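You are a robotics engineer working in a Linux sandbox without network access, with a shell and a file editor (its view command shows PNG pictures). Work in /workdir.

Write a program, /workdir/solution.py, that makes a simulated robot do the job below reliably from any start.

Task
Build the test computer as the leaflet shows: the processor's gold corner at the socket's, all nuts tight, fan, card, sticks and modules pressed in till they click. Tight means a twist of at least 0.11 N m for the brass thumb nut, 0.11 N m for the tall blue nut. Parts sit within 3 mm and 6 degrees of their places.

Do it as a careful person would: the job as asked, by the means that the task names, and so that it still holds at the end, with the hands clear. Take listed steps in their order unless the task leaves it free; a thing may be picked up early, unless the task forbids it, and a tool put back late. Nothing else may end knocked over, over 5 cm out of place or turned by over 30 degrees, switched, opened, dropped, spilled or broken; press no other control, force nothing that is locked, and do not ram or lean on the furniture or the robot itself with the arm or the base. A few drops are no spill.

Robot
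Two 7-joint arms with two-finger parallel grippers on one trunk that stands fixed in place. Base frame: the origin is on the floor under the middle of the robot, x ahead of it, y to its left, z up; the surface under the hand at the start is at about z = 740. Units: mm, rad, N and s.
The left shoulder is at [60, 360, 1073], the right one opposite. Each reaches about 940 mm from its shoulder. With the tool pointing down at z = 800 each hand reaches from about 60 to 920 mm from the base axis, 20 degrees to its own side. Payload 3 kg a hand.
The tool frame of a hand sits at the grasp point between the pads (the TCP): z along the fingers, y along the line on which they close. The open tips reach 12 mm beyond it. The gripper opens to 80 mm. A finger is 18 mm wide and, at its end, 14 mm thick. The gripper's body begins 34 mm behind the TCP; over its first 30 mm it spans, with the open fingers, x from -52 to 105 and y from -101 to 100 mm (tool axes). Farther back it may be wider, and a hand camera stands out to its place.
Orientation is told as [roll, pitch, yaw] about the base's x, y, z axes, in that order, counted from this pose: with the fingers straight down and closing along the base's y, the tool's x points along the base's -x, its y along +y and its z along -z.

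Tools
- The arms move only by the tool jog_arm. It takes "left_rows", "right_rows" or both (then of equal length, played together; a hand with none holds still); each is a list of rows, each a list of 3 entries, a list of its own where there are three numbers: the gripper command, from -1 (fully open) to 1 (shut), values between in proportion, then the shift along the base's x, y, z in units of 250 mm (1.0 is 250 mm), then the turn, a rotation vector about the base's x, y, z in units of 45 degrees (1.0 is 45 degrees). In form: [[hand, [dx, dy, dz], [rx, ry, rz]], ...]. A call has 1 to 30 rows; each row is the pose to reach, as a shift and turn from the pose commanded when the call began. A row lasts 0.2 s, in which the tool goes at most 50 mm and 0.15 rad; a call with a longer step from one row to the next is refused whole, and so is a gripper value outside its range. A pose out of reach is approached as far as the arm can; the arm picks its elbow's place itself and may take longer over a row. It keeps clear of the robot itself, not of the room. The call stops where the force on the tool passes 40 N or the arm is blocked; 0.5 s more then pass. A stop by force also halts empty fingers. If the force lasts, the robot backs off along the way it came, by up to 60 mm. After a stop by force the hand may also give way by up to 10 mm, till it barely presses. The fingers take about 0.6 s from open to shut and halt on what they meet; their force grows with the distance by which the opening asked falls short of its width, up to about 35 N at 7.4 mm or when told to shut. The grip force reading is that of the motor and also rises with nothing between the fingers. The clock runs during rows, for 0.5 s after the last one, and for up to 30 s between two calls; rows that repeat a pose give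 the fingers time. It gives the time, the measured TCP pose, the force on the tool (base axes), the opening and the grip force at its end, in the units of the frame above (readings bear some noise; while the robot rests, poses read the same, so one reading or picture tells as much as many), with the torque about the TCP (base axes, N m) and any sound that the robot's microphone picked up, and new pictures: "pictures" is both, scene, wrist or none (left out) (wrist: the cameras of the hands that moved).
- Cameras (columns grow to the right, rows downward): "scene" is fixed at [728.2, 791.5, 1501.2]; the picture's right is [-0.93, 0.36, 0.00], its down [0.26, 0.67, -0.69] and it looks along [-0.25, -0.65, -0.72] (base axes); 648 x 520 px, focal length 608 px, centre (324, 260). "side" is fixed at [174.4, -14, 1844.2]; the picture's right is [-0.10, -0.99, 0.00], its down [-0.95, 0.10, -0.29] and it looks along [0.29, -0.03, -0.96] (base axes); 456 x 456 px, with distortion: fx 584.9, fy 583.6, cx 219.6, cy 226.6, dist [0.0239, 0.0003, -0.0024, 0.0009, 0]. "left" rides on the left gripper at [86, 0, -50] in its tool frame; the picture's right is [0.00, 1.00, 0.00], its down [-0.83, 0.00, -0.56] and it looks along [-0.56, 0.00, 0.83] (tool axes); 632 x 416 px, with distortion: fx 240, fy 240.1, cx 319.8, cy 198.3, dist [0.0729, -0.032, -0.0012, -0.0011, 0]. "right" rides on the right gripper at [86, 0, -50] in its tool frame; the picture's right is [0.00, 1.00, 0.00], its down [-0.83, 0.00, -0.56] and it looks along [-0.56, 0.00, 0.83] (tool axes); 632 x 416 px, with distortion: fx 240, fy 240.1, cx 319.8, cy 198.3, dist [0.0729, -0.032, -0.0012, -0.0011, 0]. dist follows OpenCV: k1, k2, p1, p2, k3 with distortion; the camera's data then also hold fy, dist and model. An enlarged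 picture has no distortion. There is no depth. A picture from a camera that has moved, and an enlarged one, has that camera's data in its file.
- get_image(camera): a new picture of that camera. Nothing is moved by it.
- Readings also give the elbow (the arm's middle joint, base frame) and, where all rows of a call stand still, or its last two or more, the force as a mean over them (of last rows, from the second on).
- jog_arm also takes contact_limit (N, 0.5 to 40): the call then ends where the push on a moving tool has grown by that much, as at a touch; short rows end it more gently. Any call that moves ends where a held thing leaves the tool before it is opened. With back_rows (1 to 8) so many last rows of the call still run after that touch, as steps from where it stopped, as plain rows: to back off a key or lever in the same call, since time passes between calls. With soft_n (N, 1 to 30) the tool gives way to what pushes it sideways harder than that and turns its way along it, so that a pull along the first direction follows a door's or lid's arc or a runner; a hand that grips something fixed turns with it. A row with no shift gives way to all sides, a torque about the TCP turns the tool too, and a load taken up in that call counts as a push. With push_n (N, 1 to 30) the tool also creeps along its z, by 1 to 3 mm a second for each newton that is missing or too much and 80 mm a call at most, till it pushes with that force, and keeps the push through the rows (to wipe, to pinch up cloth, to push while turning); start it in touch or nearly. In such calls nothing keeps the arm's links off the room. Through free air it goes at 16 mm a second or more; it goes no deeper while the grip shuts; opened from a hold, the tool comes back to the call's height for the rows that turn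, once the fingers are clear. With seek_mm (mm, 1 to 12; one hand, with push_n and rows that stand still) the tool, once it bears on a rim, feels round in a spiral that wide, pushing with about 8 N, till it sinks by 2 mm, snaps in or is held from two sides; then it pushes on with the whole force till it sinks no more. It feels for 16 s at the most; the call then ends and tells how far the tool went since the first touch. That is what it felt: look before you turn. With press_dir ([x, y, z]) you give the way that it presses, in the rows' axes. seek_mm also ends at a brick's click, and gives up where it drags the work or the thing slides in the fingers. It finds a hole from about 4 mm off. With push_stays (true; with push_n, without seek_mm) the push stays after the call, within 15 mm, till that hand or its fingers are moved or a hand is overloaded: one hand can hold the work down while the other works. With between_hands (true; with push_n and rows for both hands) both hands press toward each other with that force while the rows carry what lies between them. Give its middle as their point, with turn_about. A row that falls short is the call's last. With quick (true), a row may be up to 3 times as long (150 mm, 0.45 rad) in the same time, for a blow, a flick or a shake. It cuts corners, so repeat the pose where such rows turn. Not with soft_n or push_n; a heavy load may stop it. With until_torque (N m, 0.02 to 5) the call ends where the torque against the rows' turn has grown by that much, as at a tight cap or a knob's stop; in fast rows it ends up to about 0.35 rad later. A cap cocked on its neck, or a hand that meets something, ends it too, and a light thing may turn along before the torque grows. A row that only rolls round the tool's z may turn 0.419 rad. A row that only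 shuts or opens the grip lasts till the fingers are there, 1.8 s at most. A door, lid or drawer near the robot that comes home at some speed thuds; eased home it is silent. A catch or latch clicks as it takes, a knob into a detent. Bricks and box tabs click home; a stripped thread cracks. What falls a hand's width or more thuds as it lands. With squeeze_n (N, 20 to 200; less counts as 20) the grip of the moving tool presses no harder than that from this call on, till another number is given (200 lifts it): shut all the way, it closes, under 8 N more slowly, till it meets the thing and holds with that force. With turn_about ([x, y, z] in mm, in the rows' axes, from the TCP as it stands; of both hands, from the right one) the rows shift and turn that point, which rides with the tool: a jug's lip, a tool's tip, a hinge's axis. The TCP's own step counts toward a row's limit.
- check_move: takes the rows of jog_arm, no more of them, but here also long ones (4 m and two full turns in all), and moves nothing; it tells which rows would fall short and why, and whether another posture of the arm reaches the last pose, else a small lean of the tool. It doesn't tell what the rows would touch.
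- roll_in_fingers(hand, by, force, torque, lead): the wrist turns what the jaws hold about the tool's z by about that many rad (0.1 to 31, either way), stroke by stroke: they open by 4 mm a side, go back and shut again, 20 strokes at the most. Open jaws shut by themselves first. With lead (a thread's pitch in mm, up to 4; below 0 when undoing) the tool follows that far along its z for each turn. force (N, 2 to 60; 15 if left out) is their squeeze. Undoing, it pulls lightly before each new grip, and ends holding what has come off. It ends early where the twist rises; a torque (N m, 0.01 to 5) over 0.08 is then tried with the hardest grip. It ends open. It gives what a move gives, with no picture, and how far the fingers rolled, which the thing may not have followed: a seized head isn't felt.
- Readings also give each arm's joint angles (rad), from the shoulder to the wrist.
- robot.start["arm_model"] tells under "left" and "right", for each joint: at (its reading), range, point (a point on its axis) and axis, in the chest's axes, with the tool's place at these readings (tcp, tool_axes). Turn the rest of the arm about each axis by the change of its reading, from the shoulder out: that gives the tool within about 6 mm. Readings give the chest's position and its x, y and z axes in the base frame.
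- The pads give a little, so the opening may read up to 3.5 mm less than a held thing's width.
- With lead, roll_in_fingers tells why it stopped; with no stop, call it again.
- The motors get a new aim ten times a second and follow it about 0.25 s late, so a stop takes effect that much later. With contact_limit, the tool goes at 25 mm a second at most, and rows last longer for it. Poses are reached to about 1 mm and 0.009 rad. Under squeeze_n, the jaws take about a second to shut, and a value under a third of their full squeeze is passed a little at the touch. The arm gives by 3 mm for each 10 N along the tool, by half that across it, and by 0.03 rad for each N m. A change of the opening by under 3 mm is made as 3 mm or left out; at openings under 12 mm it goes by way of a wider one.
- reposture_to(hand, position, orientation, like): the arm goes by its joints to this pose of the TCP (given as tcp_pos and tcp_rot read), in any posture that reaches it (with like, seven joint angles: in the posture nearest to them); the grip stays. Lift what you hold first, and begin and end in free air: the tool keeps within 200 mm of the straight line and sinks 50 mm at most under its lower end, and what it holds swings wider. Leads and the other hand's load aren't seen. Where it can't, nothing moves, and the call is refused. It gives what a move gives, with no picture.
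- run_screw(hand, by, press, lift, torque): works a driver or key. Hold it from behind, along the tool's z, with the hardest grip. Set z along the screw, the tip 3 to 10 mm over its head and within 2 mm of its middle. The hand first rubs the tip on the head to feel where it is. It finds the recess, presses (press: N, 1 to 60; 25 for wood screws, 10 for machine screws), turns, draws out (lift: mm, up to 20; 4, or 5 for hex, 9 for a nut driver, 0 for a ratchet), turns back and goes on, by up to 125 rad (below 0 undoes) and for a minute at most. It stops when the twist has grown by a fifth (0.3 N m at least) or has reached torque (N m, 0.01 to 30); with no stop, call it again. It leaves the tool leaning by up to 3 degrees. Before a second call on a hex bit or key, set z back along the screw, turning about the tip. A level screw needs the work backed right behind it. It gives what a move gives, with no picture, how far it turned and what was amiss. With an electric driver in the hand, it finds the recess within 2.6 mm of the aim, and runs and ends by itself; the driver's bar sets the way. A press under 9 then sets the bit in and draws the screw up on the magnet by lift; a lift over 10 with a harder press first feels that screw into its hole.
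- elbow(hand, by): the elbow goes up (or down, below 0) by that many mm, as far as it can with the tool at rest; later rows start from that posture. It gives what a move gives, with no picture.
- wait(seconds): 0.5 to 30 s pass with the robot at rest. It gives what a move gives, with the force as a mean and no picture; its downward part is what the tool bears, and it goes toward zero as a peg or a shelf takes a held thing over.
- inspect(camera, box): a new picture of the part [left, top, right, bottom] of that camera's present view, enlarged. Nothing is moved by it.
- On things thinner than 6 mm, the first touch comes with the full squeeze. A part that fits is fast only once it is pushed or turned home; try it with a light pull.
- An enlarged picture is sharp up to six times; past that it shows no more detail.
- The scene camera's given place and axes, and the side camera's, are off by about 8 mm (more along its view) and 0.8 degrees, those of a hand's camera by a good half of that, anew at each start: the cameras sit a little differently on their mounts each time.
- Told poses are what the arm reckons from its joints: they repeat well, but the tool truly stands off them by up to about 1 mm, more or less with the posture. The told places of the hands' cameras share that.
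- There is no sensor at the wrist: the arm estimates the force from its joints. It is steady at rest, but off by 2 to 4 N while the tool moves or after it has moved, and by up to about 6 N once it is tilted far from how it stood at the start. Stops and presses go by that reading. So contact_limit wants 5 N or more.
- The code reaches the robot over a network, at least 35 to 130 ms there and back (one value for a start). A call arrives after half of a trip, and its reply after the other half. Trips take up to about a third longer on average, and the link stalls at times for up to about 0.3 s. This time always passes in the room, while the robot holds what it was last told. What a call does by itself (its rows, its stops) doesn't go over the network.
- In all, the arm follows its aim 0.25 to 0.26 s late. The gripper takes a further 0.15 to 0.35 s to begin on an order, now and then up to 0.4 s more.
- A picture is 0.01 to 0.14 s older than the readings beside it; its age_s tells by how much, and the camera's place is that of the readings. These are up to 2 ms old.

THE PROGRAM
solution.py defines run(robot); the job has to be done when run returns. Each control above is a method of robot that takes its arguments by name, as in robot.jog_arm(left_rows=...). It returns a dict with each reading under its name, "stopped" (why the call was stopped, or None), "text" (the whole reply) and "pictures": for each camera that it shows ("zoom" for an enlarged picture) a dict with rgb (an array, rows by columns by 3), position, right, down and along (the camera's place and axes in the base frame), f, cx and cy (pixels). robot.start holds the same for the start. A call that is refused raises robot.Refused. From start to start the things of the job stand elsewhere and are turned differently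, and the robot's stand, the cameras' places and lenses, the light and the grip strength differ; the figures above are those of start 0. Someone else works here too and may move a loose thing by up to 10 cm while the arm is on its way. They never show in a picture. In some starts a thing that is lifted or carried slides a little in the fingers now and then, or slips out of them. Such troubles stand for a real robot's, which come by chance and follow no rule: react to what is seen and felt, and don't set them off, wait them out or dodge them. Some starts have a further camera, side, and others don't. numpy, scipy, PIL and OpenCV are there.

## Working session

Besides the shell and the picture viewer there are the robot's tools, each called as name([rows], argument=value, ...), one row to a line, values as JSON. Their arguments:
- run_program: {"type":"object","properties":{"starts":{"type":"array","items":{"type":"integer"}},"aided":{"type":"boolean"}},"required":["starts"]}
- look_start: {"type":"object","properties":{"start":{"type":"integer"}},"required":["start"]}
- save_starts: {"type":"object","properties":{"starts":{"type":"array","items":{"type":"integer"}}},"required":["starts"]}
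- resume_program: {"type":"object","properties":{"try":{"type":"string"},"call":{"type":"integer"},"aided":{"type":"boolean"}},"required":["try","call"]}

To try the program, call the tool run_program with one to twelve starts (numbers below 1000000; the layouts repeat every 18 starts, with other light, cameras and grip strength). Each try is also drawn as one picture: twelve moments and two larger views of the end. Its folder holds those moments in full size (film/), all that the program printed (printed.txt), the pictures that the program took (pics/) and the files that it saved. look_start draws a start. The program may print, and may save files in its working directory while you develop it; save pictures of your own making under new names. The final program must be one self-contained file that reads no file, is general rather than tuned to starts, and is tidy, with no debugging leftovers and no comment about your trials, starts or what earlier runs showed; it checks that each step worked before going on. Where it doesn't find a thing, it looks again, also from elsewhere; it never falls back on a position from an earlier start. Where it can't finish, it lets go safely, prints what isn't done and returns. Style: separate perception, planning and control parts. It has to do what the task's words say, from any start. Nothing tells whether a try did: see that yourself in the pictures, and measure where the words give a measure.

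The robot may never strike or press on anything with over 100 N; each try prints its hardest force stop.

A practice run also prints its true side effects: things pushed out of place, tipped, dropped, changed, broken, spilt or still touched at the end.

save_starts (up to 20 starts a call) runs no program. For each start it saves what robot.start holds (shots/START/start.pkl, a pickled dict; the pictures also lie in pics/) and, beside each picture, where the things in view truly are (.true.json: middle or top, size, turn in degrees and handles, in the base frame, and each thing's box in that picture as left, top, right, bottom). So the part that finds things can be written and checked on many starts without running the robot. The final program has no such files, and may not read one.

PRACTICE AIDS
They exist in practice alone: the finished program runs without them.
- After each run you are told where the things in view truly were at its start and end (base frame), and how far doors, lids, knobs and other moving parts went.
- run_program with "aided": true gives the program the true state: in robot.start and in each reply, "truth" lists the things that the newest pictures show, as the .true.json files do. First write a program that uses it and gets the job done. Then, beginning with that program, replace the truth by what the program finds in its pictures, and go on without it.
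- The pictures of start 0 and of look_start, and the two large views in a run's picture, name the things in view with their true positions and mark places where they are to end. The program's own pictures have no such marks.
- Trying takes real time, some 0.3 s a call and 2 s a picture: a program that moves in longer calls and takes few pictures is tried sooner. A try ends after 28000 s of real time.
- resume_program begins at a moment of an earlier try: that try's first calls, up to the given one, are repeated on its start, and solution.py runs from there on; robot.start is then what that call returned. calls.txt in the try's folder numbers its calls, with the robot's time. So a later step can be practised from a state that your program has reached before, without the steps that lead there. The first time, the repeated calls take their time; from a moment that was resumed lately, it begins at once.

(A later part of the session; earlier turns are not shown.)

View /workdir/v/end299.png

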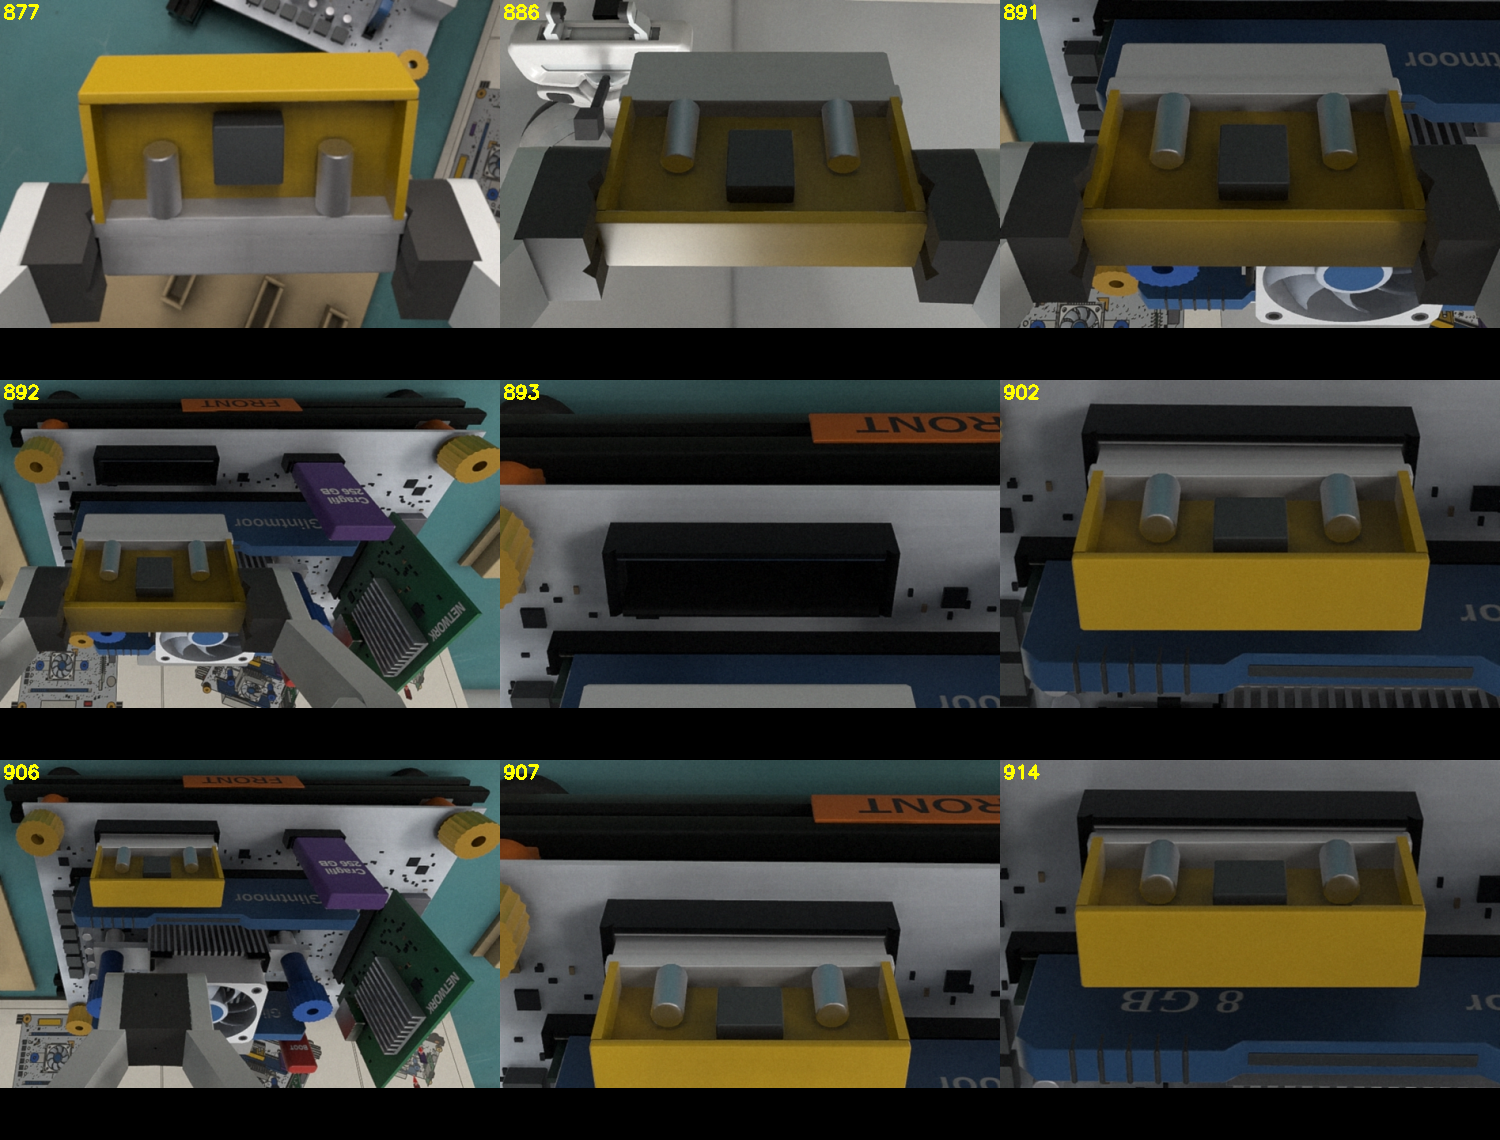

